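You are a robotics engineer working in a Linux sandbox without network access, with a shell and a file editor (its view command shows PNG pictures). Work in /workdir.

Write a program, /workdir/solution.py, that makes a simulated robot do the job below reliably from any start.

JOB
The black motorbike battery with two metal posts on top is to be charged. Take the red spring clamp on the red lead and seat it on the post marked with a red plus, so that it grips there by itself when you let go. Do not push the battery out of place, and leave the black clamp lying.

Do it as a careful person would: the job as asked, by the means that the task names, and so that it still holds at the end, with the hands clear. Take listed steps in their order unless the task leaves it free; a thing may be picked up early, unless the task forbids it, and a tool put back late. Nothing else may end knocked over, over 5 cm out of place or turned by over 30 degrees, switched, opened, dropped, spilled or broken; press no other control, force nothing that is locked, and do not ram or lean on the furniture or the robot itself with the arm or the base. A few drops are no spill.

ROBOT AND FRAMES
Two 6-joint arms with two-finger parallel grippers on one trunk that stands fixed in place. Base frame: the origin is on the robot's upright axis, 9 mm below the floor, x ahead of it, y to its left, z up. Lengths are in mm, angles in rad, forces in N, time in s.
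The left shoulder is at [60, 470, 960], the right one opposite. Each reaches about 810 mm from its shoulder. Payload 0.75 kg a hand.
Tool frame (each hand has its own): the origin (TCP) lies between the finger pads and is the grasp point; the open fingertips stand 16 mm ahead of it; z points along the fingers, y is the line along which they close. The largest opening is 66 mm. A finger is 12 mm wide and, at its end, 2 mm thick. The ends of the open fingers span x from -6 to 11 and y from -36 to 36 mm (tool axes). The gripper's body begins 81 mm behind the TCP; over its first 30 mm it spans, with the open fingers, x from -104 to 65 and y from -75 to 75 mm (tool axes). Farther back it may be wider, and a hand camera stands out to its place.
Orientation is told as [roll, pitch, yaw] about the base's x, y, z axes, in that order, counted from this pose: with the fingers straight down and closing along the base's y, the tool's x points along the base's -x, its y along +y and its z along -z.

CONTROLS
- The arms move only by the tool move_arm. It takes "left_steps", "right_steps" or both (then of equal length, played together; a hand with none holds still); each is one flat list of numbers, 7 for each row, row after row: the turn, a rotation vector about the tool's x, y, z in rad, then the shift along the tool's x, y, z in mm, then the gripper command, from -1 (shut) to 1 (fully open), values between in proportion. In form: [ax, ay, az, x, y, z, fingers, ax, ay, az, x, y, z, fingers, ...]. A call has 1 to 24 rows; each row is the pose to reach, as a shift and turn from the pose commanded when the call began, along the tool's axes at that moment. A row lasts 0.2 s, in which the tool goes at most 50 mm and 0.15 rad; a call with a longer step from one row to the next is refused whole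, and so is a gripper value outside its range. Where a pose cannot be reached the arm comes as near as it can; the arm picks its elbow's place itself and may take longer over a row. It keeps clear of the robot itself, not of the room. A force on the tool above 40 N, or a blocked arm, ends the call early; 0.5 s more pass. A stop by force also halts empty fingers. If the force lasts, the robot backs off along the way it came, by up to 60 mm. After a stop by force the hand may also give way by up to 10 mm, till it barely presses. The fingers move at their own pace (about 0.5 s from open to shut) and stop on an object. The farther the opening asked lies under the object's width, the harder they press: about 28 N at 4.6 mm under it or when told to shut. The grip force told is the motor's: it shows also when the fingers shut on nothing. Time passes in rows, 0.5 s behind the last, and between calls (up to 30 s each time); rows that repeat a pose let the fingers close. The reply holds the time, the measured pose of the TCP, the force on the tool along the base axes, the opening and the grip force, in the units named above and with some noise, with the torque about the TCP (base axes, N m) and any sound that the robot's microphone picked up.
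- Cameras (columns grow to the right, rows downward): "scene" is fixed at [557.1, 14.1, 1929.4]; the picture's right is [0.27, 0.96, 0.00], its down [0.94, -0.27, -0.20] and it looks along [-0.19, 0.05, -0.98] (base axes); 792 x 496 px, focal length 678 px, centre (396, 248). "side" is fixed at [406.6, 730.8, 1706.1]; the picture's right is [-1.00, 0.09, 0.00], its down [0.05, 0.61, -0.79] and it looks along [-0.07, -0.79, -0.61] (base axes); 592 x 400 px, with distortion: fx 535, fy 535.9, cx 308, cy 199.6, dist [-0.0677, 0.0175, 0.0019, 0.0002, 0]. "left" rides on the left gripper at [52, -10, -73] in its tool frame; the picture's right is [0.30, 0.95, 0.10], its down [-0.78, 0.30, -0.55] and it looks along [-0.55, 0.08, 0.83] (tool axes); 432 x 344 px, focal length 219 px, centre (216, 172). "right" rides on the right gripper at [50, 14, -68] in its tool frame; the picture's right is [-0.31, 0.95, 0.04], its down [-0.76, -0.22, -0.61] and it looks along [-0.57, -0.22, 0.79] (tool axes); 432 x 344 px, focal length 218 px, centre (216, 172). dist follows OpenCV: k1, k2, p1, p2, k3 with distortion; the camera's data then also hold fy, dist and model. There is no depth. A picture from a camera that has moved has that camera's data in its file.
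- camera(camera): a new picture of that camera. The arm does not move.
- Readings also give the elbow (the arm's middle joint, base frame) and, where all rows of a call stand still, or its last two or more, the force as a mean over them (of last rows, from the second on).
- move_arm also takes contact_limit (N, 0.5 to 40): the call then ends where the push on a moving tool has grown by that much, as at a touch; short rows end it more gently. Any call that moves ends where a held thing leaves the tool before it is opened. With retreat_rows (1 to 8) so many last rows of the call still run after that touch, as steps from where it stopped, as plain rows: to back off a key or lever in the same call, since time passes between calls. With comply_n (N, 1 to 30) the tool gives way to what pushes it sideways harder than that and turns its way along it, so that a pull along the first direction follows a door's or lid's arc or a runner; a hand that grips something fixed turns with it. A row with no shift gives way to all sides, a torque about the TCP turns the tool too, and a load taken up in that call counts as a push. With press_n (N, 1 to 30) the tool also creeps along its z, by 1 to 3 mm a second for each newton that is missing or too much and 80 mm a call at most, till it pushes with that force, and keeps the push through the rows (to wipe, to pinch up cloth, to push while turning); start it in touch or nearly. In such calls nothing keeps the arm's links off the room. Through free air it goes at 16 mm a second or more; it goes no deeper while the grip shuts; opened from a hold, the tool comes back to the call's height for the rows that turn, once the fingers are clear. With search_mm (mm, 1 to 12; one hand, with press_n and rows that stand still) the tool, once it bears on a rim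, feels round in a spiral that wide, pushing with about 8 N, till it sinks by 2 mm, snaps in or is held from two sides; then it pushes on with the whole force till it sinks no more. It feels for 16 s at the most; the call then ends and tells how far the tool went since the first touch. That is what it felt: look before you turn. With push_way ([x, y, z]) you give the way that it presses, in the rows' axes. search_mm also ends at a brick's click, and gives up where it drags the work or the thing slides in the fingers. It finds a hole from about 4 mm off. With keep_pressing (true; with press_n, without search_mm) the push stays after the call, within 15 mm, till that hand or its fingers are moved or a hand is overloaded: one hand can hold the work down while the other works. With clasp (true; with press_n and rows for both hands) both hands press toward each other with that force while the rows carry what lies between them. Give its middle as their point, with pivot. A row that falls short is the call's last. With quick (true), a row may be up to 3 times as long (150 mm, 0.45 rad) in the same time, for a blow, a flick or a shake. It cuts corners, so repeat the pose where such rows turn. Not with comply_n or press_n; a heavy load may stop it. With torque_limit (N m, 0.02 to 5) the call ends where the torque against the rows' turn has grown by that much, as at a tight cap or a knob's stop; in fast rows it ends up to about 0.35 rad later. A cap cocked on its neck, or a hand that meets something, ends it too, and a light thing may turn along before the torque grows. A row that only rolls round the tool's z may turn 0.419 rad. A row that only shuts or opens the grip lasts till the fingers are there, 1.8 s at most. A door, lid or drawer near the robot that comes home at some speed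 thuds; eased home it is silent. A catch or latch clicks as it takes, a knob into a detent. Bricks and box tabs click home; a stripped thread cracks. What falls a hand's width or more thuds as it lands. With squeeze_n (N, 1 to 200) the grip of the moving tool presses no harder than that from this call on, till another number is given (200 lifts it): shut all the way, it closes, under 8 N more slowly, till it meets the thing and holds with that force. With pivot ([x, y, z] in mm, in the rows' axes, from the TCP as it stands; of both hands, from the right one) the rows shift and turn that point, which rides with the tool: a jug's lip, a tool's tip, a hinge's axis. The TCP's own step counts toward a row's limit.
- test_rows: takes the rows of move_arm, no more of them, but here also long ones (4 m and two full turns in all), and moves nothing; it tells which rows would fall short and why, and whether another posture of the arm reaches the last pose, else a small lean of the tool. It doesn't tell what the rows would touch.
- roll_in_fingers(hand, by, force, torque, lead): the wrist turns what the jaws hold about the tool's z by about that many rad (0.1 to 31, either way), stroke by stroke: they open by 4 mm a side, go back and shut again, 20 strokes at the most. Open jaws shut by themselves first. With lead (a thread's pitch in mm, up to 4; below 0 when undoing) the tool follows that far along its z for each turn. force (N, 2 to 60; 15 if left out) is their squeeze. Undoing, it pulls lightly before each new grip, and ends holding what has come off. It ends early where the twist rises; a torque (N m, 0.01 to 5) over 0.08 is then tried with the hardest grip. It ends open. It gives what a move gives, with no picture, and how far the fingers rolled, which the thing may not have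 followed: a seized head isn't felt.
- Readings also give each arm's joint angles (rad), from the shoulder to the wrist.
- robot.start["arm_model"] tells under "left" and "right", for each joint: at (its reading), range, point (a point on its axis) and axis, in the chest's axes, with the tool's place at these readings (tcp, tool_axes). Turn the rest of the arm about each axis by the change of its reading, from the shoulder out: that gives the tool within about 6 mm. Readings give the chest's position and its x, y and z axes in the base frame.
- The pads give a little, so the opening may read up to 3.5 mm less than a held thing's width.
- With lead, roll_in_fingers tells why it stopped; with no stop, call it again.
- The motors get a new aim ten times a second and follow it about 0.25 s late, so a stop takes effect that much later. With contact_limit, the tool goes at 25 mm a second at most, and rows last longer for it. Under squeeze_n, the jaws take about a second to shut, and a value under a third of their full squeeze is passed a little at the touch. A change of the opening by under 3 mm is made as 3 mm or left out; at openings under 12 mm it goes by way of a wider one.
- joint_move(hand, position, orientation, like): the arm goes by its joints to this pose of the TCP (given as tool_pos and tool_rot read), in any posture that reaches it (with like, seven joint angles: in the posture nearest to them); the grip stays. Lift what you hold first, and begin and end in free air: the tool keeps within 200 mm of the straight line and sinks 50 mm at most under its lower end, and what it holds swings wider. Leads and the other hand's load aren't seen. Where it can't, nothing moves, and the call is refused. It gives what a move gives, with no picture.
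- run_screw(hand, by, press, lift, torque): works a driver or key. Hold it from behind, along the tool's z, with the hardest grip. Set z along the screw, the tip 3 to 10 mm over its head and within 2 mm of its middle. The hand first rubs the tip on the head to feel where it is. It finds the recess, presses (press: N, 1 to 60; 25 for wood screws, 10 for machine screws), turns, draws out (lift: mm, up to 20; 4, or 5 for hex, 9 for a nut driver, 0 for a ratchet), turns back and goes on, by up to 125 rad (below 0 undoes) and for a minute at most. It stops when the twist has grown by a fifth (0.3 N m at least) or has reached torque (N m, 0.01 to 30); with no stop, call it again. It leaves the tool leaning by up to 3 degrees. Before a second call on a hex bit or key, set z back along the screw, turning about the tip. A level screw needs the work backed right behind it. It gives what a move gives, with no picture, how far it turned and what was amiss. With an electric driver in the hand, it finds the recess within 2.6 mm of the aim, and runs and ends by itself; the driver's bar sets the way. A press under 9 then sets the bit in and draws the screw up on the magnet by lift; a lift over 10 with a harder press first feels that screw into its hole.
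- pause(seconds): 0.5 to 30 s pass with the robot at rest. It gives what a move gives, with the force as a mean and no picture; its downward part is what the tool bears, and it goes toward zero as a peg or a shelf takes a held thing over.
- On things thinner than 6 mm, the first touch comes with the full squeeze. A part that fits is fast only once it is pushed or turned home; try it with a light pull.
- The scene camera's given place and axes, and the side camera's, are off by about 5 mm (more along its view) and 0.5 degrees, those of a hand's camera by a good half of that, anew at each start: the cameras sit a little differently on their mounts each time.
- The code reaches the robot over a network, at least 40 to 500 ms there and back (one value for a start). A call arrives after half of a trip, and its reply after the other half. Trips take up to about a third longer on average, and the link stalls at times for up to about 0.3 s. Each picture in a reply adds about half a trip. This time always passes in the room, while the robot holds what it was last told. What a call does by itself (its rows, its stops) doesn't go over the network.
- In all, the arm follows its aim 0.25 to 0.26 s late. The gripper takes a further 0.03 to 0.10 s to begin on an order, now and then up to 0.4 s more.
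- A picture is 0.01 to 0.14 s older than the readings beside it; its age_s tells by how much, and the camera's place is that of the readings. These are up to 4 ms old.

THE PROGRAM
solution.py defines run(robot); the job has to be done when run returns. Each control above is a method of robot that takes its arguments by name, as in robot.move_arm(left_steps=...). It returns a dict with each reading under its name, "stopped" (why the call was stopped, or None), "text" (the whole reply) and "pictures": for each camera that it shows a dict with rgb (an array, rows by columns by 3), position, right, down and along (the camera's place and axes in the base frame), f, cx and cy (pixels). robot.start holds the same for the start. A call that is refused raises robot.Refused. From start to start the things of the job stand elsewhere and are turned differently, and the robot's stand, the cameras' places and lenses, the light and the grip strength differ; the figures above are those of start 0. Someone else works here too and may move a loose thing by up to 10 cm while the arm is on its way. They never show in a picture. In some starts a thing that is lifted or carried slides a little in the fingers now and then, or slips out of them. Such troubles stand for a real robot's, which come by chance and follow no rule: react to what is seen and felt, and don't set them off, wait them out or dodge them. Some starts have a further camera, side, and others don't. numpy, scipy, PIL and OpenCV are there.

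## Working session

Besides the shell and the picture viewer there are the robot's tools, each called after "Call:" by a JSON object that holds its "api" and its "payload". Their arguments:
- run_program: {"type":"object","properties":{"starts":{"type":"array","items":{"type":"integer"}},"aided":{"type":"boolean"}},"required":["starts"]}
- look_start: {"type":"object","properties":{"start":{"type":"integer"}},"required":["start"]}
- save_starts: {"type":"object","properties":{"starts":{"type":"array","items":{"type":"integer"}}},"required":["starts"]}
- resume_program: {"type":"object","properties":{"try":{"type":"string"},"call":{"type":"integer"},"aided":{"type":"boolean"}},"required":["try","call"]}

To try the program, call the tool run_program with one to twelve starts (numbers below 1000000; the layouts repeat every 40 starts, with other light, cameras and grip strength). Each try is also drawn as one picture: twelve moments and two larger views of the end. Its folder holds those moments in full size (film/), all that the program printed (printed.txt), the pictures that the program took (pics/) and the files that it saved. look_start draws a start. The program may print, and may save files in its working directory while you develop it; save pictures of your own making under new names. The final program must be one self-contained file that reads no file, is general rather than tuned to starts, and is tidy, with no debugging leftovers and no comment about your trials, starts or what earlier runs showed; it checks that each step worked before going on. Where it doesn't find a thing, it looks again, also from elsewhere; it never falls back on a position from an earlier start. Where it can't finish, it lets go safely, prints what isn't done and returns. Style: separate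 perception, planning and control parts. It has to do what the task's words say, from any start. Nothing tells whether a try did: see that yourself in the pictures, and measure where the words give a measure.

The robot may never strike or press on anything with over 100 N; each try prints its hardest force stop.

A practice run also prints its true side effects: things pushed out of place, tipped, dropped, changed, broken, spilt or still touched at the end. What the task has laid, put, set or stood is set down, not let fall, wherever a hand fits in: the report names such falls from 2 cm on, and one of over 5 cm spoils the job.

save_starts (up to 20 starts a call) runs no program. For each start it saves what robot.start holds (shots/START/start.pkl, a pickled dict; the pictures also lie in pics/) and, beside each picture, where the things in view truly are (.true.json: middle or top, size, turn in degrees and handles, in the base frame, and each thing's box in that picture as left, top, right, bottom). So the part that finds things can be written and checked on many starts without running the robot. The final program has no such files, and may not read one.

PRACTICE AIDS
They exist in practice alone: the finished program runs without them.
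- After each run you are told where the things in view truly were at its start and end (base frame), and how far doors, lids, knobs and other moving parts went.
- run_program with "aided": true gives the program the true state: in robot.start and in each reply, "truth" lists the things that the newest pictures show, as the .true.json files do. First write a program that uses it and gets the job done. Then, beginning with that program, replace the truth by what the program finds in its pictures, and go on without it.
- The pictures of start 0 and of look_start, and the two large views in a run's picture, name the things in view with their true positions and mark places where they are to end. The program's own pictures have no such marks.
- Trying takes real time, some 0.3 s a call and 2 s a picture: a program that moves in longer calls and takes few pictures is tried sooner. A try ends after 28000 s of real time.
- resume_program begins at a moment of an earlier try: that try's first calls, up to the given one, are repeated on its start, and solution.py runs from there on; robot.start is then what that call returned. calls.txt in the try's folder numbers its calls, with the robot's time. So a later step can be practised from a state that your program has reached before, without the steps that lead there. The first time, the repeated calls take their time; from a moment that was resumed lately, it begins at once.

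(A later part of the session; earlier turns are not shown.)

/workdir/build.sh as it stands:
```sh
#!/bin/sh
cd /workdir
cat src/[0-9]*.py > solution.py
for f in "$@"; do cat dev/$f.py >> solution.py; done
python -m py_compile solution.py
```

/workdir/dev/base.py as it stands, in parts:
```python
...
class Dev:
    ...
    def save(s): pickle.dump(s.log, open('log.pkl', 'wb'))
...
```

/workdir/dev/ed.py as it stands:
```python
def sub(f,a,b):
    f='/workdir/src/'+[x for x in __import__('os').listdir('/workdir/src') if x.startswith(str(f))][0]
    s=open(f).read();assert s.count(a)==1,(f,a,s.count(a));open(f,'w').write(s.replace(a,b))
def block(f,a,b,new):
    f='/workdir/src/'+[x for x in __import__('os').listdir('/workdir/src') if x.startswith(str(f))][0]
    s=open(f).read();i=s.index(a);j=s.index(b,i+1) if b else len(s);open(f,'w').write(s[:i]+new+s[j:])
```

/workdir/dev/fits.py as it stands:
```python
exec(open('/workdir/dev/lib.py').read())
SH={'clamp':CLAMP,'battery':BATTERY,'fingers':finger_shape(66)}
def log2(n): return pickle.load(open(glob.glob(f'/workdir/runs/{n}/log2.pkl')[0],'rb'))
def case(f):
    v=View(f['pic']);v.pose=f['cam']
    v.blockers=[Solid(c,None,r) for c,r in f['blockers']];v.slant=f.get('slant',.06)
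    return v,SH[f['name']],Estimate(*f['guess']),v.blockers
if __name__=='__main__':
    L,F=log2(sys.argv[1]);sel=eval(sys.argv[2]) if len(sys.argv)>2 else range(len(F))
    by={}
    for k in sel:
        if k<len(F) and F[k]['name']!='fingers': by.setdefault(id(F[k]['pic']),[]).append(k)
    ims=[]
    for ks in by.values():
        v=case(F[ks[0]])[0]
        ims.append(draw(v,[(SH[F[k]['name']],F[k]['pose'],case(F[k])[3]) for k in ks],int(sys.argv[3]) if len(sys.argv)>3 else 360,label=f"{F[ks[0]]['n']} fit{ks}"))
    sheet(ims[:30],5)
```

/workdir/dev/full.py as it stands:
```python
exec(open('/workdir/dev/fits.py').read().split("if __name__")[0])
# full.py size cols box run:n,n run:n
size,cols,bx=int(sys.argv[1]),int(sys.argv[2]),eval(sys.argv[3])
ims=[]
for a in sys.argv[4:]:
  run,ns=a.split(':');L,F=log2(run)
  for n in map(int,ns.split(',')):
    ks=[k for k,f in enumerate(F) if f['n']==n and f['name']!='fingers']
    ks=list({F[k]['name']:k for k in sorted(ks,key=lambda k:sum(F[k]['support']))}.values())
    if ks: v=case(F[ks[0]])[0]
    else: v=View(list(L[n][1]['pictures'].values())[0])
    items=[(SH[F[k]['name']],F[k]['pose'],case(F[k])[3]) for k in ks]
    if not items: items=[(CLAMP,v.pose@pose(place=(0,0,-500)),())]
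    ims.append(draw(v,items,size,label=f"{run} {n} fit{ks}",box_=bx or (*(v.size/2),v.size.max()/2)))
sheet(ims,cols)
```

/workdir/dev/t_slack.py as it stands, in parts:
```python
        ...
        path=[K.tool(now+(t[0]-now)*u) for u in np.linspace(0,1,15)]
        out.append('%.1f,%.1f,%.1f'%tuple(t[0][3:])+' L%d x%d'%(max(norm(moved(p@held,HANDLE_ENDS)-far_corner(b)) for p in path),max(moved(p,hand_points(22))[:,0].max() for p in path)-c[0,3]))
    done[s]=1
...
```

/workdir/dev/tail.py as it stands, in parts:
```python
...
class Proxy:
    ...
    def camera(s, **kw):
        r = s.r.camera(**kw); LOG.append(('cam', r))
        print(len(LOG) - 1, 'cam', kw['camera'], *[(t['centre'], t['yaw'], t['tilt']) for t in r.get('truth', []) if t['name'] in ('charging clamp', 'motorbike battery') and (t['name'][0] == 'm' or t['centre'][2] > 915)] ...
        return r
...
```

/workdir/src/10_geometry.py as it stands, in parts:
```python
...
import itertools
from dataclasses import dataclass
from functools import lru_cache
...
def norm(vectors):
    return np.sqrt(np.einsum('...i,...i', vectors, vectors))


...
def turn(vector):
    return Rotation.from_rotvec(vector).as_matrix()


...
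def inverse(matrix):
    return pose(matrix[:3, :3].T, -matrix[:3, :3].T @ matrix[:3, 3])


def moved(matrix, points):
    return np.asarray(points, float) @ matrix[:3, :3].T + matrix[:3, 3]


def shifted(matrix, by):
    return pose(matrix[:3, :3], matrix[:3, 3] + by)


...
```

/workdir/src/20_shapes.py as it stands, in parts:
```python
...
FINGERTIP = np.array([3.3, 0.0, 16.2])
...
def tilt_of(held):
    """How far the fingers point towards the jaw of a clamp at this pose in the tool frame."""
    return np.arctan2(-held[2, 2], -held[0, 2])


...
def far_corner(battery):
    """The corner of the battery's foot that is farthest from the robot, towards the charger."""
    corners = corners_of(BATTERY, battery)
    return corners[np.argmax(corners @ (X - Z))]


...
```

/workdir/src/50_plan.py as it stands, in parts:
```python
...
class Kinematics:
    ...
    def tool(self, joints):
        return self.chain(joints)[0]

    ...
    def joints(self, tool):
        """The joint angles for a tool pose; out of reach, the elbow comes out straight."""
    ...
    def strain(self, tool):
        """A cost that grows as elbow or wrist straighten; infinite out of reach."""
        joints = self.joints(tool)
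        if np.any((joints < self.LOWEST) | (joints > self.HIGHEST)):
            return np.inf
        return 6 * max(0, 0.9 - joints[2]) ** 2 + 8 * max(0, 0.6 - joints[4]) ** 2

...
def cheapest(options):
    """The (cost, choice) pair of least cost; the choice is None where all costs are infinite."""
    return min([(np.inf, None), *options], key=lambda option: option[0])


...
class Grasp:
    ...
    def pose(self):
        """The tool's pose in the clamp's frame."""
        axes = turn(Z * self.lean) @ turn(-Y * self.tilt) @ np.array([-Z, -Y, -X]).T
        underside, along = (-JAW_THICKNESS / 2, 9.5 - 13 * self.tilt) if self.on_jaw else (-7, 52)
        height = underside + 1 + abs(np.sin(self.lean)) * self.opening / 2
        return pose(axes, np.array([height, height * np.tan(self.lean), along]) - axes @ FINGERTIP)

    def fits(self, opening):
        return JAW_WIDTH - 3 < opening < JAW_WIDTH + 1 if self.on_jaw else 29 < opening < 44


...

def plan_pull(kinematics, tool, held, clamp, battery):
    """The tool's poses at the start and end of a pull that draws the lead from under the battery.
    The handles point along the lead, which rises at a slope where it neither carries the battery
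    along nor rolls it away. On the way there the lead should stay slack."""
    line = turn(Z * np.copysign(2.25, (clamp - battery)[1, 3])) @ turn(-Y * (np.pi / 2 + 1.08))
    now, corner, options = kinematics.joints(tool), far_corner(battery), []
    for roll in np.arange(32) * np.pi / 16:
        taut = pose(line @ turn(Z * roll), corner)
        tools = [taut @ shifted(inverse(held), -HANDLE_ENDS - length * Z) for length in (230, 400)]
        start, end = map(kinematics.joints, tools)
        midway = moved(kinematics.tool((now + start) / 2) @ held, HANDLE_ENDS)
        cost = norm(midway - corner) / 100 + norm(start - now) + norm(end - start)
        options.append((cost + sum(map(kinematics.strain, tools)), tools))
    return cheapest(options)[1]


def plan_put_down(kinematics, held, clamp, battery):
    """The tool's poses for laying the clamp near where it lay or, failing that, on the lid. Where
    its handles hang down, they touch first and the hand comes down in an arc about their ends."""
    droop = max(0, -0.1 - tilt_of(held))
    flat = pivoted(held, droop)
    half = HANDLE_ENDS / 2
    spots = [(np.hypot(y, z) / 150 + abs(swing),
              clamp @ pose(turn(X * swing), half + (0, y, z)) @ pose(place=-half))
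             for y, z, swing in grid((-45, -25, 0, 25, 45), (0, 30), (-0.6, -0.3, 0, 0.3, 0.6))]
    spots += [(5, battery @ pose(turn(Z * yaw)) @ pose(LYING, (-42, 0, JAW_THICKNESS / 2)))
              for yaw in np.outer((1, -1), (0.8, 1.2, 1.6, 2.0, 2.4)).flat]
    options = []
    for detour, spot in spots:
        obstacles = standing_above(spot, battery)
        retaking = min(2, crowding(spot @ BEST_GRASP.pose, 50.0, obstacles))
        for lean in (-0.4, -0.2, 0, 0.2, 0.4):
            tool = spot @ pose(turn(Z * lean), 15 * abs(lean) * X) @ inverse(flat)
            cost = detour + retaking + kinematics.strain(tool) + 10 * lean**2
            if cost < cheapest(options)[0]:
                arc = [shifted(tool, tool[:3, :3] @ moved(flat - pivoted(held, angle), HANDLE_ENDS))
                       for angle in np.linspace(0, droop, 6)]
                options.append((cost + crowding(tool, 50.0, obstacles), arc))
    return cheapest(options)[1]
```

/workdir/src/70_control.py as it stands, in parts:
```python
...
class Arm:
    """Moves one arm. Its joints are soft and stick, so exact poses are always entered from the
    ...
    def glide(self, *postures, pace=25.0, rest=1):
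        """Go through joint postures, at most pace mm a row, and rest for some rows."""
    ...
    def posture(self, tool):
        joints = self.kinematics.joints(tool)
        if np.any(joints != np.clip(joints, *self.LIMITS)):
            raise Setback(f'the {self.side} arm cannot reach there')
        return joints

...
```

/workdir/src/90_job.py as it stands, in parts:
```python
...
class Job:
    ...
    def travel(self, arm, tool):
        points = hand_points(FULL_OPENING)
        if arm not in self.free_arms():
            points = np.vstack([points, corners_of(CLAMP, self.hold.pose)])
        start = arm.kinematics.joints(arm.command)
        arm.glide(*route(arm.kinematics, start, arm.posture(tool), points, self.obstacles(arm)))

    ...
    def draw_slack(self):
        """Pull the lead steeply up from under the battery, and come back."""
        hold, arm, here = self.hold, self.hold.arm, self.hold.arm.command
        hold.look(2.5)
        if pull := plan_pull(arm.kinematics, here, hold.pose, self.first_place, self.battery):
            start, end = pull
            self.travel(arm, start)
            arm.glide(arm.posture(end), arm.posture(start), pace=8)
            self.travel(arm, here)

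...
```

```bash
cd /workdir && for s in 22 62; do echo == $s; grep -v '^      fit' runs/032_start$s/printed.txt | grep -v ' cam ' | cut -c1-175 | sed -n 3,20p; done; echo == 102;  grep -v '^      fit' runs/032_start102/printed.txt | grep -v ' cam \|settle\|park' | cut -c1-175 | head -40
```

```text
== 22
5 l approach>travel 20.5 [345.3, 99.6, 1063.5] e,w 0.67 1.895 F [-17.87, 18.02, -12.18] gap 66.0  
8 l pick_up>take_hold>set_opening 24.7 [345.1, 99.5, 1063.5] e,w 0.67 1.895 F [-5.19, 6.38, -1.97] gap 42.0  
9 l take_hold>settle 28.2 [375.4, 78.6, 978.3] e,w 0.66 1.782 F [5.1, -3.9, 7.6] gap 42.0  
11 l take_hold>settle 31.3 [380.4, 71.7, 928.7] e,w 0.7 1.696 F [-4.4, 4.9, 2.9] gap 42.0  
13 l take_hold>settle 34.5 [378.3, 72.2, 902.7] e,w 0.79 1.602 F [2.3, -1.7, 6.3] gap 42.0  
15 l pick_up>take_hold>set_opening 37.0 [378.3, 72.2, 902.5] e,w 0.79 1.6 F [6.06, -5.29, 7.54] gap 21.2  
16 l pick_up>lift 38.5 [376.1, 74.4, 913.9] e,w 0.75 1.663 F [-12.3, 12.4, -6.2] gap 21.2  
18 l pick_up>lift 41.3 [372.3, 80.7, 1049.1] e,w 0.76 1.66 F [14.9, -14.6, 4.1] gap 21.2  
20 l draw_slack>travel 48.1 [486.0, 51.3, 1156.5] e,w 0.93 1.538 F [-2.9, 3.3, 2.5] gap 21.2  
21 l draw_slack>travel 49.1 [486.0, 51.2, 1156.4] e,w 0.93 1.538 F [-3.5, 2.08, 2.95] gap 21.2  
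22 l attempt>draw_slack 53.8 [470.2, 91.0, 1233.5] e,w 1.07 1.471 F [-3.5, 2.1, -1.2] gap 21.2 stopped in row 20 (left hand): the force on the tool passed its limit at 40 N (t
Setback: the left arm: stopped in row 20 (left hand): the force on the tool passed its limit at 40 N (the readings are from after the stop); the commanded pose is now the meas
24 l draw_slack>travel 56.7 [486.1, 51.0, 1156.5] e,w 0.95 1.529 F [-20.47, 10.96, 0.26] gap 21.2  
25 l attempt>draw_slack 61.3 [470.2, 89.1, 1234.0] e,w 1.06 1.475 F [-7.7, 4.1, -1.5] gap 21.1 stopped in row 19 (left hand): the force on the tool passed its limit at 40 N (t
Setback: the left arm: stopped in row 19 (left hand): the force on the tool passed its limit at 40 N (the readings are from after the stop); the commanded pose is now the meas
27 l draw_slack>travel 64.2 [487.4, 53.0, 1154.4] e,w 0.95 1.536 F [-20.29, 11.04, 0.32] gap 21.1  
28 l attempt>draw_slack 68.8 [470.0, 89.2, 1234.0] e,w 1.06 1.478 F [1.4, -1.1, 0.1] gap 21.1 stopped in row 19 (left hand): the force on the tool passed its limit at 40 N (th
Setback: the left arm: stopped in row 19 (left hand): the force on the tool passed its limit at 40 N (the readings are from after the stop); the commanded pose is now the meas
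== 62
5 l approach>travel 20.3 [354.4, 95.5, 1050.3] e,w 0.66 1.874 F [-18.72, 19.17, -12.45] gap 66.0  
8 l pick_up>take_hold>set_opening 23.5 [353.9, 95.1, 1050.3] e,w 0.66 1.874 F [-17.17, 17.59, -10.28] gap 42.1  
9 l take_hold>settle 26.5 [377.8, 77.3, 976.8] e,w 0.65 1.777 F [-0.6, 0.7, 4.0] gap 42.1  
11 l take_hold>settle 29.2 [379.4, 72.5, 928.1] e,w 0.73 1.667 F [3.2, -1.6, 5.9] gap 42.1  
13 l take_hold>settle 31.9 [378.4, 72.3, 902.9] e,w 0.8 1.593 F [-4.6, 6.1, 2.5] gap 42.1  
15 l pick_up>take_hold>set_opening 33.9 [378.5, 72.6, 902.8] e,w 0.8 1.593 F [-4.62, 5.86, 4.05] gap 21.2  
16 l pick_up>lift 35.3 [376.0, 74.4, 914.0] e,w 0.76 1.655 F [-12.3, 12.3, -7.0] gap 21.2  
18 l pick_up>lift 37.9 [373.8, 77.8, 1032.4] e,w 0.75 1.663 F [1.3, 0.0, 1.2] gap 0.0 stopped in row 6 (left hand): the held thing left the tool; the commanded pose is now the
Setback: the left arm: stopped in row 6 (left hand): the held thing left the tool; the commanded pose is now the measured one.
19 l recover>let_go>set_opening 39.5 [373.8, 77.8, 1032.4] e,w 0.75 1.663 F [-1.45, 0.62, -0.3] gap 41.9  
20 l recover>let_go 42.4 [375.2, 99.8, 1123.4] e,w 0.32 2.018 F [-21.5, 20.5, -19.0] gap 41.9  
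21 l run>recover>set_opening 44.0 [375.3, 100.0, 1123.4] e,w 0.31 2.023 F [-21.64, 19.61, -18.12] gap 65.8  
22 l park>travel 49.8 [320.3, 472.3, 1207.2] e,w 1.37 1.658 F [9.24, -0.47, 12.99] gap 65.8  
25 l approach>travel 58.0 [341.5, 67.1, 1054.4] e,w 0.65 1.806 F [-18.7, 21.4, -12.9] gap 65.8  
26 l approach>travel 59.0 [341.2, 66.6, 1054.1] e,w 0.65 1.806 F [-12.01, 14.54, -6.76] gap 65.8  
29 l pick_up>take_hold>set_opening 62.1 [341.1, 66.1, 1054.6] e,w 0.65 1.803 F [-0.25, 1.43, 2.77] gap 41.9  
30 l take_hold>settle 65.5 [362.2, 46.6, 970.6] e,w 0.64 1.709 F [4.0, -4.1, 7.1] gap 41.9  
32 l take_hold>settle 68.0 [367.4, 39.6, 927.1] e,w 0.7 1.607 F [4.7, -5.0, 7.1] gap 41.9  
== 102
5 l approach>travel 20.5 [351.4, 89.9, 1046.1] e,w 0.67 1.861 F [-19.5, 20.4, -11.7] gap 65.9  
6 l approach>travel 21.3 [351.4, 89.8, 1046.1] e,w 0.67 1.861 F [-19.09, 19.8, -12.15] gap 65.9  
9 l pick_up>take_hold>set_opening 24.6 [351.3, 89.6, 1046.0] e,w 0.67 1.859 F [-4.96, 6.05, -0.85] gap 42.0  
16 l pick_up>take_hold>set_opening 35.3 [378.9, 72.6, 902.9] e,w 0.8 1.588 F [-4.62, 5.14, 4.1] gap 21.2  
17 l pick_up>lift 36.7 [375.6, 75.1, 913.3] e,w 0.76 1.651 F [-12.1, 13.2, -6.2] gap 21.2  
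19 l pick_up>lift 39.1 [372.4, 78.3, 1046.1] e,w 0.75 1.658 F [12.2, -13.3, 1.7] gap 21.2  
21 l draw_slack>travel 43.2 [345.1, 25.2, 1076.3] e,w 0.82 1.607 F [3.1, -0.9, 0.6] gap 0.0 stopped in row 10 (left hand): the held thing left the tool; the commanded pose is 
Setback: the left arm: stopped in row 10 (left hand): the held thing left the tool; the commanded pose is now the measured one.
22 l recover>let_go>set_opening 44.8 [345.2, 25.1, 1076.3] e,w 0.82 1.607 F [7.12, -4.85, 3.36] gap 41.8  
23 l recover>let_go 47.5 [382.1, 70.0, 1140.0] e,w 0.5 1.833 F [-25.9, 13.9, -13.8] gap 41.8  
24 l run>recover>set_opening 49.2 [382.3, 70.3, 1139.9] e,w 0.51 1.833 F [-16.64, 9.93, -7.73] gap 65.7  
Setback: the red clamp is not to be seen.
Setback: the red clamp is not to be seen.
Setback: neither hand can reach the clamp.
Setback: neither hand can reach the clamp.
Setback: the red clamp is not to be seen.
Setback: the red clamp is not to be seen.
Setback: the red clamp is not to be seen.
Setback: the red clamp is not to be seen.
Setback: the red clamp is not to be seen.
Setback: the red clamp is not to be seen.
Setback: the red clamp is not to be seen.
Not done: the red clamp is not seated on the plus post.
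cpu 177.929860118
                                                                                                                                                                               
```

View /workdir/runs/032_start102/film.png

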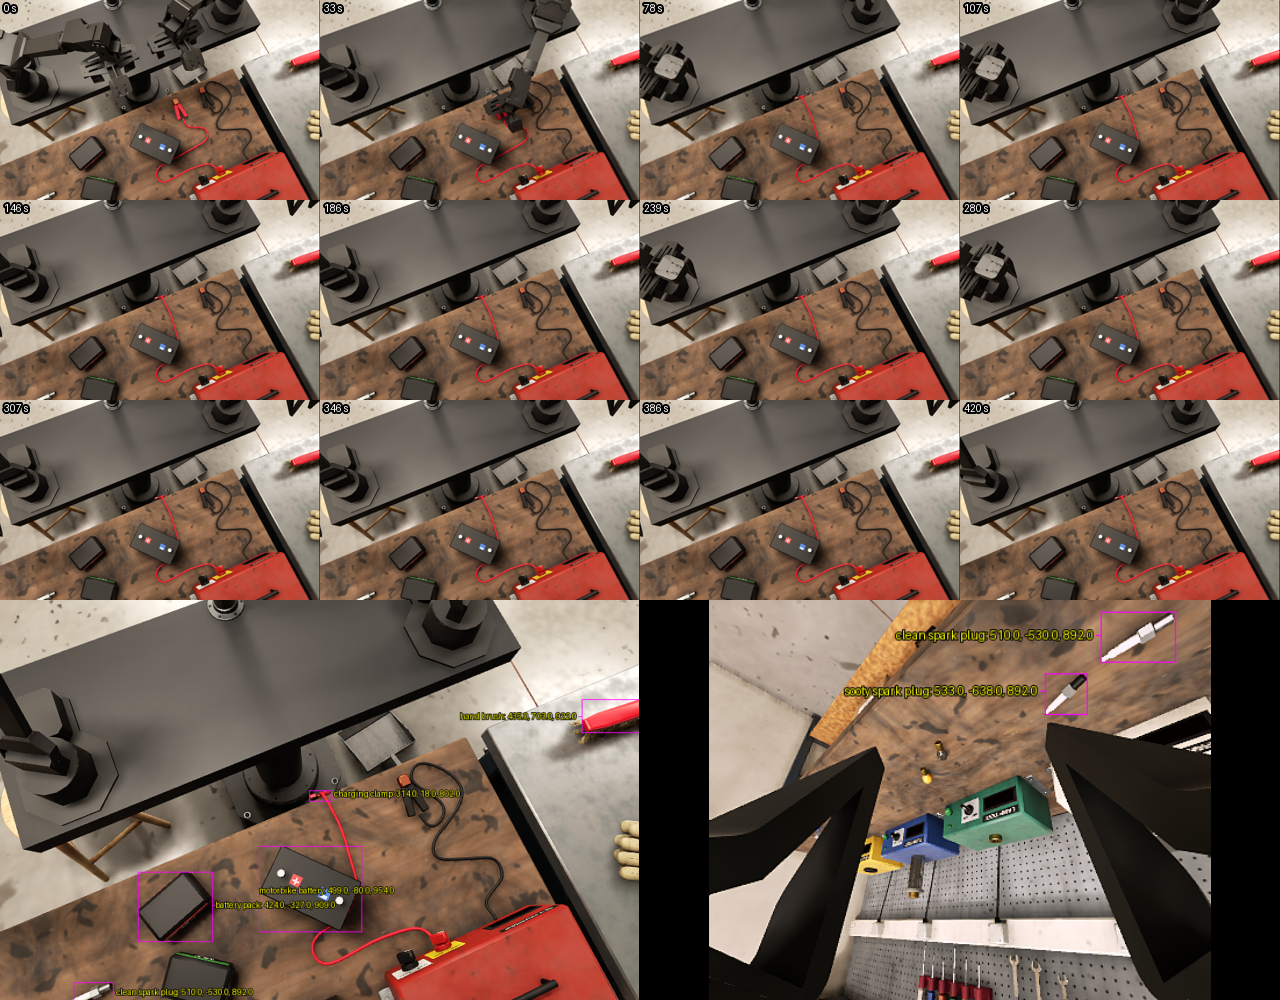

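```bash
cd /workdir && export OMP_NUM_THREADS=1 OPENBLAS_NUM_THREADS=1 && cat > /tmp/e.py <<'EOF'
exec(open('/workdir/dev/ed.py').read())
block(50,'def plan_pull','def plan_put_down','''def plan_pull(kinematics, tool, held, clamp, battery):
    """The postures at the start and end of a pull that draws the lead from under the battery.
    The handles point along the lead, which rises at a slope where it neither carries the battery
    along nor rolls it away. On its way there the hand should swing out over the bench."""
    line = turn(Z * np.copysign(2.25, (clamp - battery)[1, 3])) @ turn(-Y * (np.pi / 2 + 1.08))
    now, options = kinematics.joints(tool), []
    for roll in np.arange(32) * np.pi / 16:
        taut = pose(line @ turn(Z * roll), far_corner(battery)) @ shifted(inverse(held), -490 * Z)
        end = kinematics.joints(taut)
        start = end + (0, 0.19, 0.13, 0, 0, 0)
        inward = max(0, (tool - kinematics.tool((now + start) / 2))[0, 3] + 50)
        options.append((kinematics.strain(taut) + norm(start - now) + inward / 20, (start, end)))
    return cheapest(options)[1]


''')
sub(90,'''            self.travel(arm, start)
            arm.glide(arm.posture(end), arm.posture(start), pace=8)
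''','''            self.travel(arm, arm.kinematics.tool(start))
            with suppress(Setback):  # a lead that holds fast only ends the pull early
                arm.glide(end, pace=8)
            arm.glide(start)
''')
sub(10,'from dataclasses','from contextlib import suppress\nfrom dataclasses')
EOF
python /tmp/e.py; sed -i "s/+' L%d x%d'%(/+' L%d x%d min%d z%d'%(/; s/for p in path)-c\[0,3\]))/for p in path)-c[0,3],min(p[0,3] for p in path)-c[0,3],min(q[q[:,0]>min(c[0,3]+250,q[:,0].max()-1),2].min() for q in [np.vstack([moved(p,np.vstack([hand_points(22),corners_of(CLAMP,held)])) for p in path])])-c[2,3]))/" dev/t_slack.py; python dev/t_slack.py | sort -n | grep L | cut -f1,4-; python dev/full.py 330 4 None 025_start138:23,26,29,31,33,35,37,43
```

```text
0	2.2,1.5,1.0 L275 x150 min-19 z163	1.8,1.3,1.2 L256 x128 min0 z177	1.6,1.2,1.3 L256 x143 min39 z265
1	1.7,2.1,1.4 L323 x147 min-51 z242	1.4,2.1,1.5 L323 x119 min-52 z294	1.2,2.0,1.4 L323 x133 min-50 z262
2	2.1,1.6,1.1 L268 x178 min23 z243	1.7,1.5,1.2 L269 x135 min13 z243	1.8,1.0,1.1 L264 x154 min52 z267
3	2.2,1.5,0.9 L330 x194 min13 z167	1.8,1.3,1.1 L330 x169 min13 z177	1.6,1.3,1.2 L330 x169 min52 z182
4	2.1,1.7,1.2 L267 x140 min-14 z246	2.1,1.0,0.9 L270 x129 min-6 z205	2.2,0.7,0.8 L304 x150 min1 z274
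5	2.0,1.8,1.0 L289 x173 min13 z239	1.7,1.6,1.1 L290 x137 min13 z190	1.7,1.1,1.0 L281 x154 min52 z267
6	2.5,1.4,0.5 L302 x175 min-3 z246	2.2,1.0,0.8 L278 x135 min-8 z294	2.3,0.7,0.7 L312 x153 min0 z262
7	2.1,1.8,1.1 L284 x172 min13 z242	1.9,1.3,1.1 L279 x135 min10 z294	2.1,0.8,0.9 L283 x154 min24 z262
8	2.1,1.7,0.9 L282 x172 min13 z242	1.8,1.5,1.1 L284 x136 min13 z294	2.1,0.8,0.8 L294 x154 min43 z262
9	2.0,1.6,1.1 L281 x183 min13 z198	1.7,1.3,1.1 L281 x165 min13 z198	1.5,1.2,1.2 L281 x167 min52 z207
10	2.3,1.4,1.0 L333 x100 min-53 z245	1.9,1.2,1.2 L320 x92 min-54 z294	2.1,0.7,1.0 L327 x114 min-44 z269
11	2.2,1.6,1.0 L280 x127 min-27 z242	2.1,1.1,0.9 L272 x119 min-21 z246	2.2,0.7,0.8 L304 x141 min-13 z271
12	2.4,1.3,0.8 L326 x192 min14 z173	2.0,1.1,1.0 L327 x155 min13 z177	1.8,1.0,1.2 L327 x159 min52 z176
13	2.1,1.7,1.2 L270 x166 min1 z195	1.8,1.6,1.3 L272 x139 min13 z181	1.6,1.3,1.2 L270 x155 min52 z268
14	2.1,1.8,1.1 L289 x172 min13 z242	1.8,1.5,1.1 L289 x136 min13 z294	1.9,1.0,1.0 L290 x154 min43 z262
15	2.0,1.7,1.1 L280 x173 min13 z240	1.7,1.6,1.2 L281 x136 min13 z243	1.8,0.9,1.0 L269 x155 min52 z262
16	1.9,1.9,1.1 L296 x172 min13 z242	1.6,1.8,1.2 L297 x136 min13 z250	1.8,0.9,1.0 L278 x154 min52 z262
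17	2.0,2.0,1.1 L297 x171 min13 z242	1.7,2.0,1.3 L300 x134 min13 z245	1.9,1.0,1.0 L281 x153 min46 z262
18	2.3,1.3,0.8 L311 x119 min-41 z197	1.8,1.3,1.2 L293 x105 min-17 z246	1.9,0.8,1.0 L297 x127 min17 z268
19	1.7,1.7,1.4 L294 x51 min-75 z242	1.3,1.5,1.5 L287 x51 min-49 z287	1.1,1.5,1.5 L287 x65 min-38 z262
20	2.0,1.8,1.2 L276 x174 min13 z244	1.7,1.7,1.3 L277 x137 min13 z250	1.8,1.0,1.1 L266 x154 min52 z262
21	2.0,1.9,1.3 L283 x171 min0 z240	2.1,1.2,0.9 L274 x134 min-5 z294	2.5,0.6,0.6 L322 x157 min8 z224
22	2.2,1.5,0.9 L279 x162 min-11 z167	1.8,1.3,1.1 L260 x138 min6 z175	1.5,1.4,1.3 L262 x150 min46 z264
```

View /tmp/a.png

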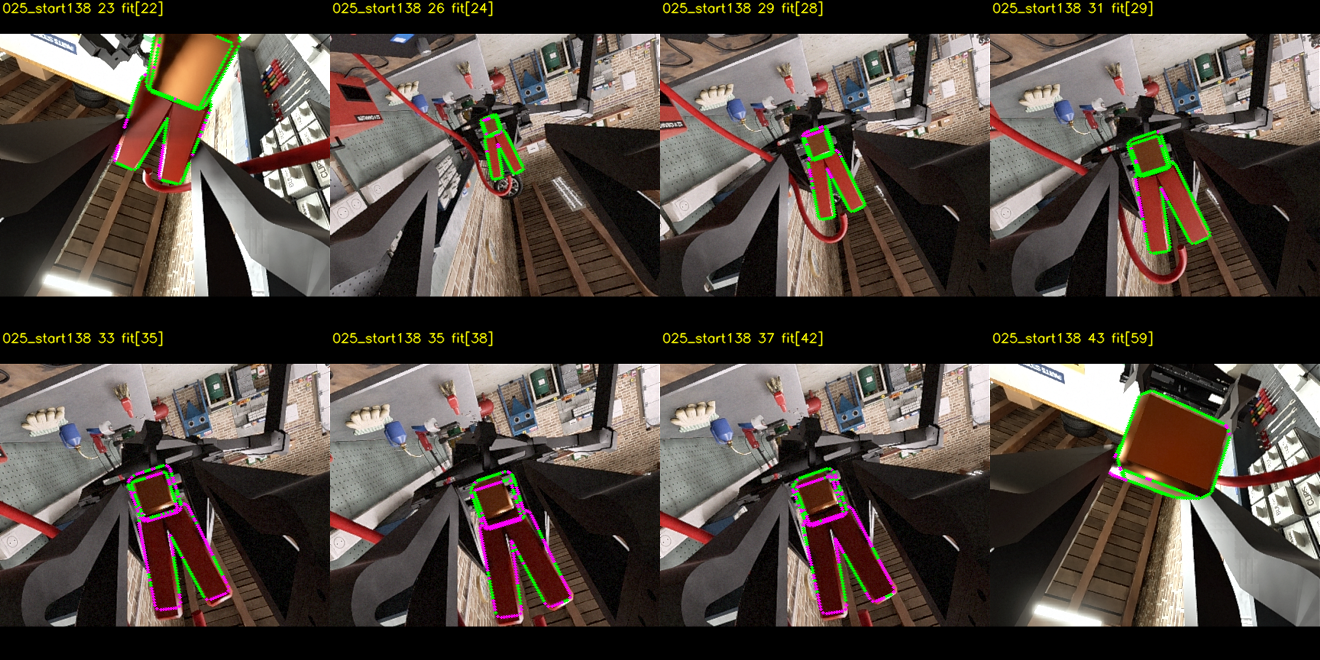

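```bash
cd /workdir && export OMP_NUM_THREADS=1 OPENBLAS_NUM_THREADS=1 && awk '/^23 cam/,/^38 r/' runs/025_start138/printed.txt | grep -v '^[0-9]* [lr] ' | cut -c1-120; python - <<'EOF'
exec(open('/workdir/dev/fits.py').read().split("if __name__")[0])
L,F=log2('025_start138')
class R: pass
r=R();r.start=L[0][1];a=Arm(r,'right')
for k in (28,29,35,38,42):
    tool=F[k]['cam']@inverse(a.camera.mount);h=inverse(tool)@F[k]['pose'];print(k,h[:3,3],tilt_of(h),moved(inverse(h),FINGERTIP))
ims=[]
for n in (31,33):
    im=L[n][1]['pictures']['right']['rgb'];im=(255*(im/255.)**.6).astype(np.uint8)
    ims.append(cv2.resize(im[80:344,90:330],None,fx=2.7,fy=2.7,interpolation=cv2.INTER_CUBIC))
Image.fromarray(np.hstack(ims)).save('/tmp/a.png')
EOF
./build.sh tail
```

```text
23 cam left
      fit22 clamp [ 454.3   -0.  1121.9] d [-0.1  0.4  0.1] [ 0.6 -0.   5.3] Q 0.8
26 cam right
      fit23 fingers [ 447.9 -156.3 1136.2] d [-1.8  2.9  2.8] [ 0.2 -0.1 -0.2] Q 0.84
      fit24 clamp [ 450.9    2.9 1109.1] d [ -2.9  -3.4 -12.8] [ 0.  -1.2  2.1] Q 0.86
      fit25 clamp [ 450.9    4.  1109.1] d [-3.1 -0.8 -0.3] [ 0.1 -0.5  2. ] Q 0.86
      fit26 clamp [ 567.6   19.4 1056.9] d [-15.2   2.4   9.7] [0.3 2.7 1.1] Q 0.57
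      fit27 clamp [ 453.8   -1.  1218. ] d [-6.   3.7 -2.6] [5.  0.9 0.7] Q 0.51
29 cam right
      fit28 clamp [ 452.8    0.9 1111. ] d [2.1 1.8 1.9] [ 0.3 -0.2  0.3] Q 0.85
31 cam right
      fit29 clamp [ 454.2    2.  1110.8] d [-1.   1.5 -0.2] [ 0.2  1.8 -0.2] Q 0.92
33 cam right
      fit30 clamp [ 457.2    3.6 1109.5] d [-1.5  3.  -1.3] [-0.4  1.6  0.7] Q 0.6
      fit31 clamp [ 457.     3.4 1111.6] d [-1.4  2.9  0.8] [-0.6  0.5  0.6] Q 0.61
      fit32 clamp [ 457.     3.  1111.5] d [-0.9  2.9  0.7] [-0.5  0.7  0.5] Q 0.61
      fit33 clamp [ 457.3    2.7 1111.6] d [-0.6  3.1  0.8] [-0.3  0.4  0.3] Q 0.6
      fit34 clamp [ 457.2    3.7 1112.8] d [-1.6  3.   2. ] [-0.4  0.5  0.5] Q 0.6
      fit35 clamp [ 457.1    3.8 1109.5] d [-1.7  3.  -1.3] [-0.5  1.6  0.7] Q 0.61
      fit36 clamp [ 453.6    0.5 1108.7] d [ 1.5 -0.7 -2.1] [-0.3  0.7  0.1] Q 0.24
      fit37 clamp [ 456.7    8.6 1108.4] d [-6.5  2.6 -2.5] [-0.7 -0.1  0.1] Q 0.55
35 cam right
      fit38 clamp [ 455.7    2.5 1110.3] d [ 1.2 -1.5  0.8] [-0.4  0.9  0.1] Q 0.61
37 cam right
      fit39 clamp [ 455.2    2.2 1111.1] d [ 0.3 -0.5  0.8] [-0.3 -0.2  0.1] Q 0.6
      fit40 clamp [ 455.3    2.2 1111.1] d [ 0.2 -0.4  0.8] [-0.3 -0.3  0.1] Q 0.6
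      fit41 clamp [ 455.3    2.2 1111.1] d [ 0.3 -0.5  0.8] [-0.3 -0.3  0.1] Q 0.59
      fit42 clamp [ 457.1    2.6 1111.1] d [-0.1  1.4  0.8] [ 0.9  0.3 -0.7] Q 0.6
      fit43 clamp [ 455.3    2.2 1111.1] d [ 0.3 -0.5  0.8] [-0.3 -0.2  0.1] Q 0.6
      fit44 clamp [ 455.2    2.1 1111.1] d [ 0.3 -0.5  0.8] [-0.3 -0.2  0.1] Q 0.6
      fit45 clamp [ 455.2    2.2 1111.1] d [ 0.3 -0.5  0.8] [-0.3 -0.2  0.1] Q 0.6
      fit46 clamp [ 455.2    1.9 1109.4] d [ 0.7 -0.5 -0.9] [-0.7  0.5 -0.2] Q 0.58
28 [-9.77 -3.29 75.99] 0.33652897832992845 [60.76 -3.17  7.41]
29 [ 3.55 -1.7  35.18] 0.38005073304922105 [17.54 -1.65  7.27]
35 [11.99 -3.11 12.44] 0.3708926817676768 [-6.7  -3.05  6.71]
38 [8.3  2.01 7.92] 0.3616484866949082 [-9.5   2.03  1.75]
42 [10.42 -1.6   9.75] 0.35257144347893726 [-8.48 -1.69  4.47]
```

View /tmp/a.png

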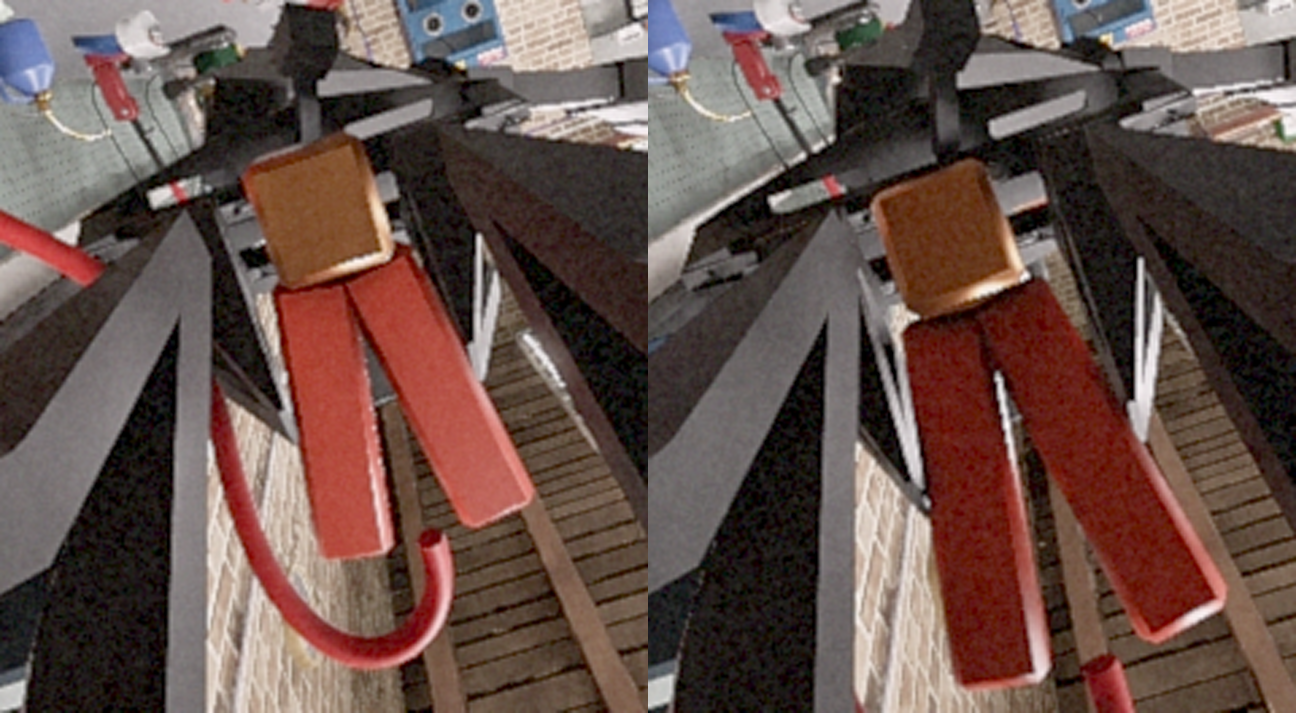

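Call:
{"api": "run_program", "payload": {"starts": [22,62,102,53], "aided": true}}

```text
start 22: the program ran to its end; ended at 136 s after 49 calls; force stops 0; side effects: none; picture: runs/033_start22/film.png
truly, at the start (base frame, mm): charging clamp middle [404.0, 63.0, 891.0], turned -90.0 degrees; motorbike battery middle [499.0, -80.0, 954.0], turned -138.0 degrees; charging clamp middle [404.0, 183.0, 891.0], turned -90.0 degrees; battery pack middle [424.0, -327.0, 909.0], turned -71.0 degrees; black charging lead middle [496.0, 234.0, 887.0]; red charging lead middle [586.0, 15.0, 887.0]; battery pack middle [565.0, -332.0, 909.0], turned -126.0 degrees
truly, at the end (base frame, mm): charging clamp middle [458.0, -113.0, 1063.0], turned -117.0 degrees; motorbike battery middle [494.0, -73.0, 951.0], turned -133.0 degrees; battery pack middle [424.0, -327.0, 909.0], turned -71.0 degrees; clean spark plug middle [510.0, -530.0, 892.0], turned 0.0 degrees; sooty spark plug middle [533.0, -638.0, 892.0], turned 20.0 degrees; battery pack middle [565.0, -332.0, 909.0], turned -126.0 degrees; black charging lead middle [496.0, 234.0, 887.0]; charging clamp middle [404.0, 183.0, 891.0], turned -90.0 degrees
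truly, parts that move: charger mode dial turns from 0 (shut) to 90 (open) degrees: 0 at the start, 0 to 0 on the way, 0 at the end; battery charger switch turns from 0 (shut) to 90 (open) degrees: 0 at the start, 0 to 0 on the way, 0 at the end; electrics bench first drawer slides from 0 (shut) to 440 (open) mm: 0 at the start, 0 to 0 on the way, 0 at the end; electrics bench second drawer slides from 0 (shut) to 440 (open) mm: 0 at the start, 0 to 0 on the way, 0 at the end; tool pack charger switch turns from 0 (shut) to 90 (open) degrees: 0 at the start, 0 to 0 on the way, 0 at the end; electrics bench third drawer slides from 0 (shut) to 440 (open) mm: 0 at the start, 0 to 0 on the way, 0 at the end

start 62: the program ran to its end; ended at 134 s after 52 calls; force stops 0; side effects: none; picture: runs/033_start62/film.png
truly, at the start (base frame, mm): charging clamp middle [404.0, 63.0, 891.0], turned -90.0 degrees; motorbike battery middle [499.0, -80.0, 954.0], turned -138.0 degrees; charging clamp middle [404.0, 183.0, 891.0], turned -90.0 degrees; battery pack middle [424.0, -327.0, 909.0], turned -71.0 degrees; black charging lead middle [496.0, 234.0, 887.0]; red charging lead middle [586.0, 15.0, 887.0]; battery pack middle [565.0, -332.0, 909.0], turned -126.0 degrees
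truly, at the end (base frame, mm): charging clamp middle [452.0, -108.0, 1065.0], turned -124.0 degrees; motorbike battery middle [496.0, -76.0, 954.0], turned -138.0 degrees; battery pack middle [424.0, -327.0, 909.0], turned -71.0 degrees; hand brush middle [435.0, 703.0, 922.0], turned -95.0 degrees; clean spark plug middle [510.0, -530.0, 892.0], turned 0.0 degrees; sooty spark plug middle [533.0, -638.0, 892.0], turned 20.0 degrees; battery pack middle [565.0, -332.0, 909.0], turned -126.0 degrees; black charging lead middle [496.0, 234.0, 887.0]; charging clamp middle [404.0, 183.0, 891.0], turned -90.0 degrees
truly, parts that move: charger mode dial turns from 0 (shut) to 90 (open) degrees: 0 at the start, 0 to 0 on the way, 0 at the end; battery charger switch turns from 0 (shut) to 90 (open) degrees: 0 at the start, 0 to 0 on the way, 0 at the end; electrics bench first drawer slides from 0 (shut) to 440 (open) mm: 0 at the start, 0 to 0 on the way, 0 at the end; electrics bench second drawer slides from 0 (shut) to 440 (open) mm: 0 at the start, 0 to 0 on the way, 0 at the end; tool pack charger switch turns from 0 (shut) to 90 (open) degrees: 0 at the start, 0 to 0 on the way, 0 at the end; electrics bench third drawer slides from 0 (shut) to 440 (open) mm: 0 at the start, 0 to 0 on the way, 0 at the end

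start 102: the program ran to its end; ended at 136 s after 53 calls; force stops 0; side effects: none; picture: runs/033_start102/film.png
truly, at the start (base frame, mm): charging clamp middle [404.0, 63.0, 891.0], turned -90.0 degrees; motorbike battery middle [499.0, -80.0, 954.0], turned -138.0 degrees; charging clamp middle [404.0, 183.0, 891.0], turned -90.0 degrees; battery pack middle [424.0, -327.0, 909.0], turned -71.0 degrees; black charging lead middle [496.0, 234.0, 887.0]; red charging lead middle [586.0, 15.0, 887.0]; battery pack middle [565.0, -332.0, 909.0], turned -126.0 degrees
truly, at the end (base frame, mm): charging clamp middle [457.0, -114.0, 1063.0], turned -119.0 degrees; motorbike battery middle [494.0, -75.0, 951.0], turned -134.0 degrees; battery pack middle [424.0, -327.0, 909.0], turned -71.0 degrees; hand brush middle [435.0, 703.0, 922.0], turned -95.0 degrees; clean spark plug middle [510.0, -530.0, 892.0], turned 0.0 degrees; sooty spark plug middle [533.0, -638.0, 892.0], turned 20.0 degrees; battery pack middle [565.0, -332.0, 909.0], turned -126.0 degrees; black charging lead middle [496.0, 234.0, 887.0]; charging clamp middle [404.0, 183.0, 891.0], turned -90.0 degrees
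truly, parts that move: charger mode dial turns from 0 (shut) to 90 (open) degrees: 0 at the start, 0 to 0 on the way, 0 at the end; battery charger switch turns from 0 (shut) to 90 (open) degrees: 0 at the start, 0 to 0 on the way, 0 at the end; electrics bench first drawer slides from 0 (shut) to 440 (open) mm: 0 at the start, 0 to 0 on the way, 0 at the end; electrics bench second drawer slides from 0 (shut) to 440 (open) mm: 0 at the start, 0 to 0 on the way, 0 at the end; tool pack charger switch turns from 0 (shut) to 90 (open) degrees: 0 at the start, 0 to 0 on the way, 0 at the end; electrics bench third drawer slides from 0 (shut) to 440 (open) mm: 0 at the start, 0 to 0 on the way, 0 at the end

start 53: the program ran to its end; ended at 148 s after 56 calls; force stops 0; side effects: none; picture: runs/033_start53/film.png
truly, at the start (base frame, mm): charging clamp middle [357.0, 34.0, 885.0], turned -91.0 degrees; motorbike battery middle [442.0, -80.0, 948.0], turned 158.0 degrees; charging clamp middle [358.0, 154.0, 885.0], turned -91.0 degrees; black charging lead middle [463.0, 217.0, 881.0]; battery pack middle [375.0, -361.0, 903.0], turned -118.0 degrees; red charging lead middle [540.0, -14.0, 881.0]; charger mode dial middle [632.0, -7.0, 962.0], turned to 0.0 degrees (shut 0.0, open 90.0); battery charger switch middle [633.0, 66.0, 935.0], turned to 0.0 degrees (shut 0.0, open 90.0); battery pack middle [509.0, -362.0, 903.0], turned -98.0 degrees
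truly, at the end (base frame, mm): charging clamp middle [394.0, -63.0, 1057.0], turned -120.0 degrees; motorbike battery middle [443.0, -86.0, 945.0], turned 156.0 degrees; hand brush middle [394.0, 673.0, 916.0], turned -96.0 degrees; battery pack middle [375.0, -361.0, 903.0], turned -118.0 degrees; clean spark plug middle [405.0, -527.0, 887.0], turned -5.0 degrees; battery pack middle [509.0, -362.0, 903.0], turned -98.0 degrees; sooty spark plug middle [481.0, -668.0, 887.0], turned 19.0 degrees; black charging lead middle [463.0, 217.0, 881.0]; spark plug tester switch middle [625.0, -654.0, 935.0], turned to 0.0 degrees (shut 0.0, open 90.0)
truly, parts that move: charger mode dial turns from 0 (shut) to 90 (open) degrees: 0 at the start, 0 to 0 on the way, 0 at the end; battery charger switch turns from 0 (shut) to 90 (open) degrees: 0 at the start, 0 to 0 on the way, 0 at the end; spark plug tester switch turns from 0 (shut) to 90 (open) degrees: 0 at the start, 0 to 0 on the way, 0 at the end; electrics bench first drawer slides from 0 (shut) to 440 (open) mm: 0 at the start, 0 to 0 on the way, 0 at the end; electrics bench second drawer slides from 0 (shut) to 440 (open) mm: 0 at the start, 0 to 0 on the way, 0 at the end; tool pack charger switch turns from 0 (shut) to 90 (open) degrees: 0 at the start, 0 to 0 on the way, 0 at the end; electrics bench third drawer slides from 0 (shut) to 440 (open) mm: 0 at the start, 0 to 0 on the way, 0 at the end
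```

```bash
cd /workdir && awk 'length>100{print FILENAME": "FNR": "$0}' src/*.py; ./build.sh; tail -3 solution.py; mkdir -p keep && cp -r src keep/src_034
```

```text
def run(robot):
    Job(robot).run()
```

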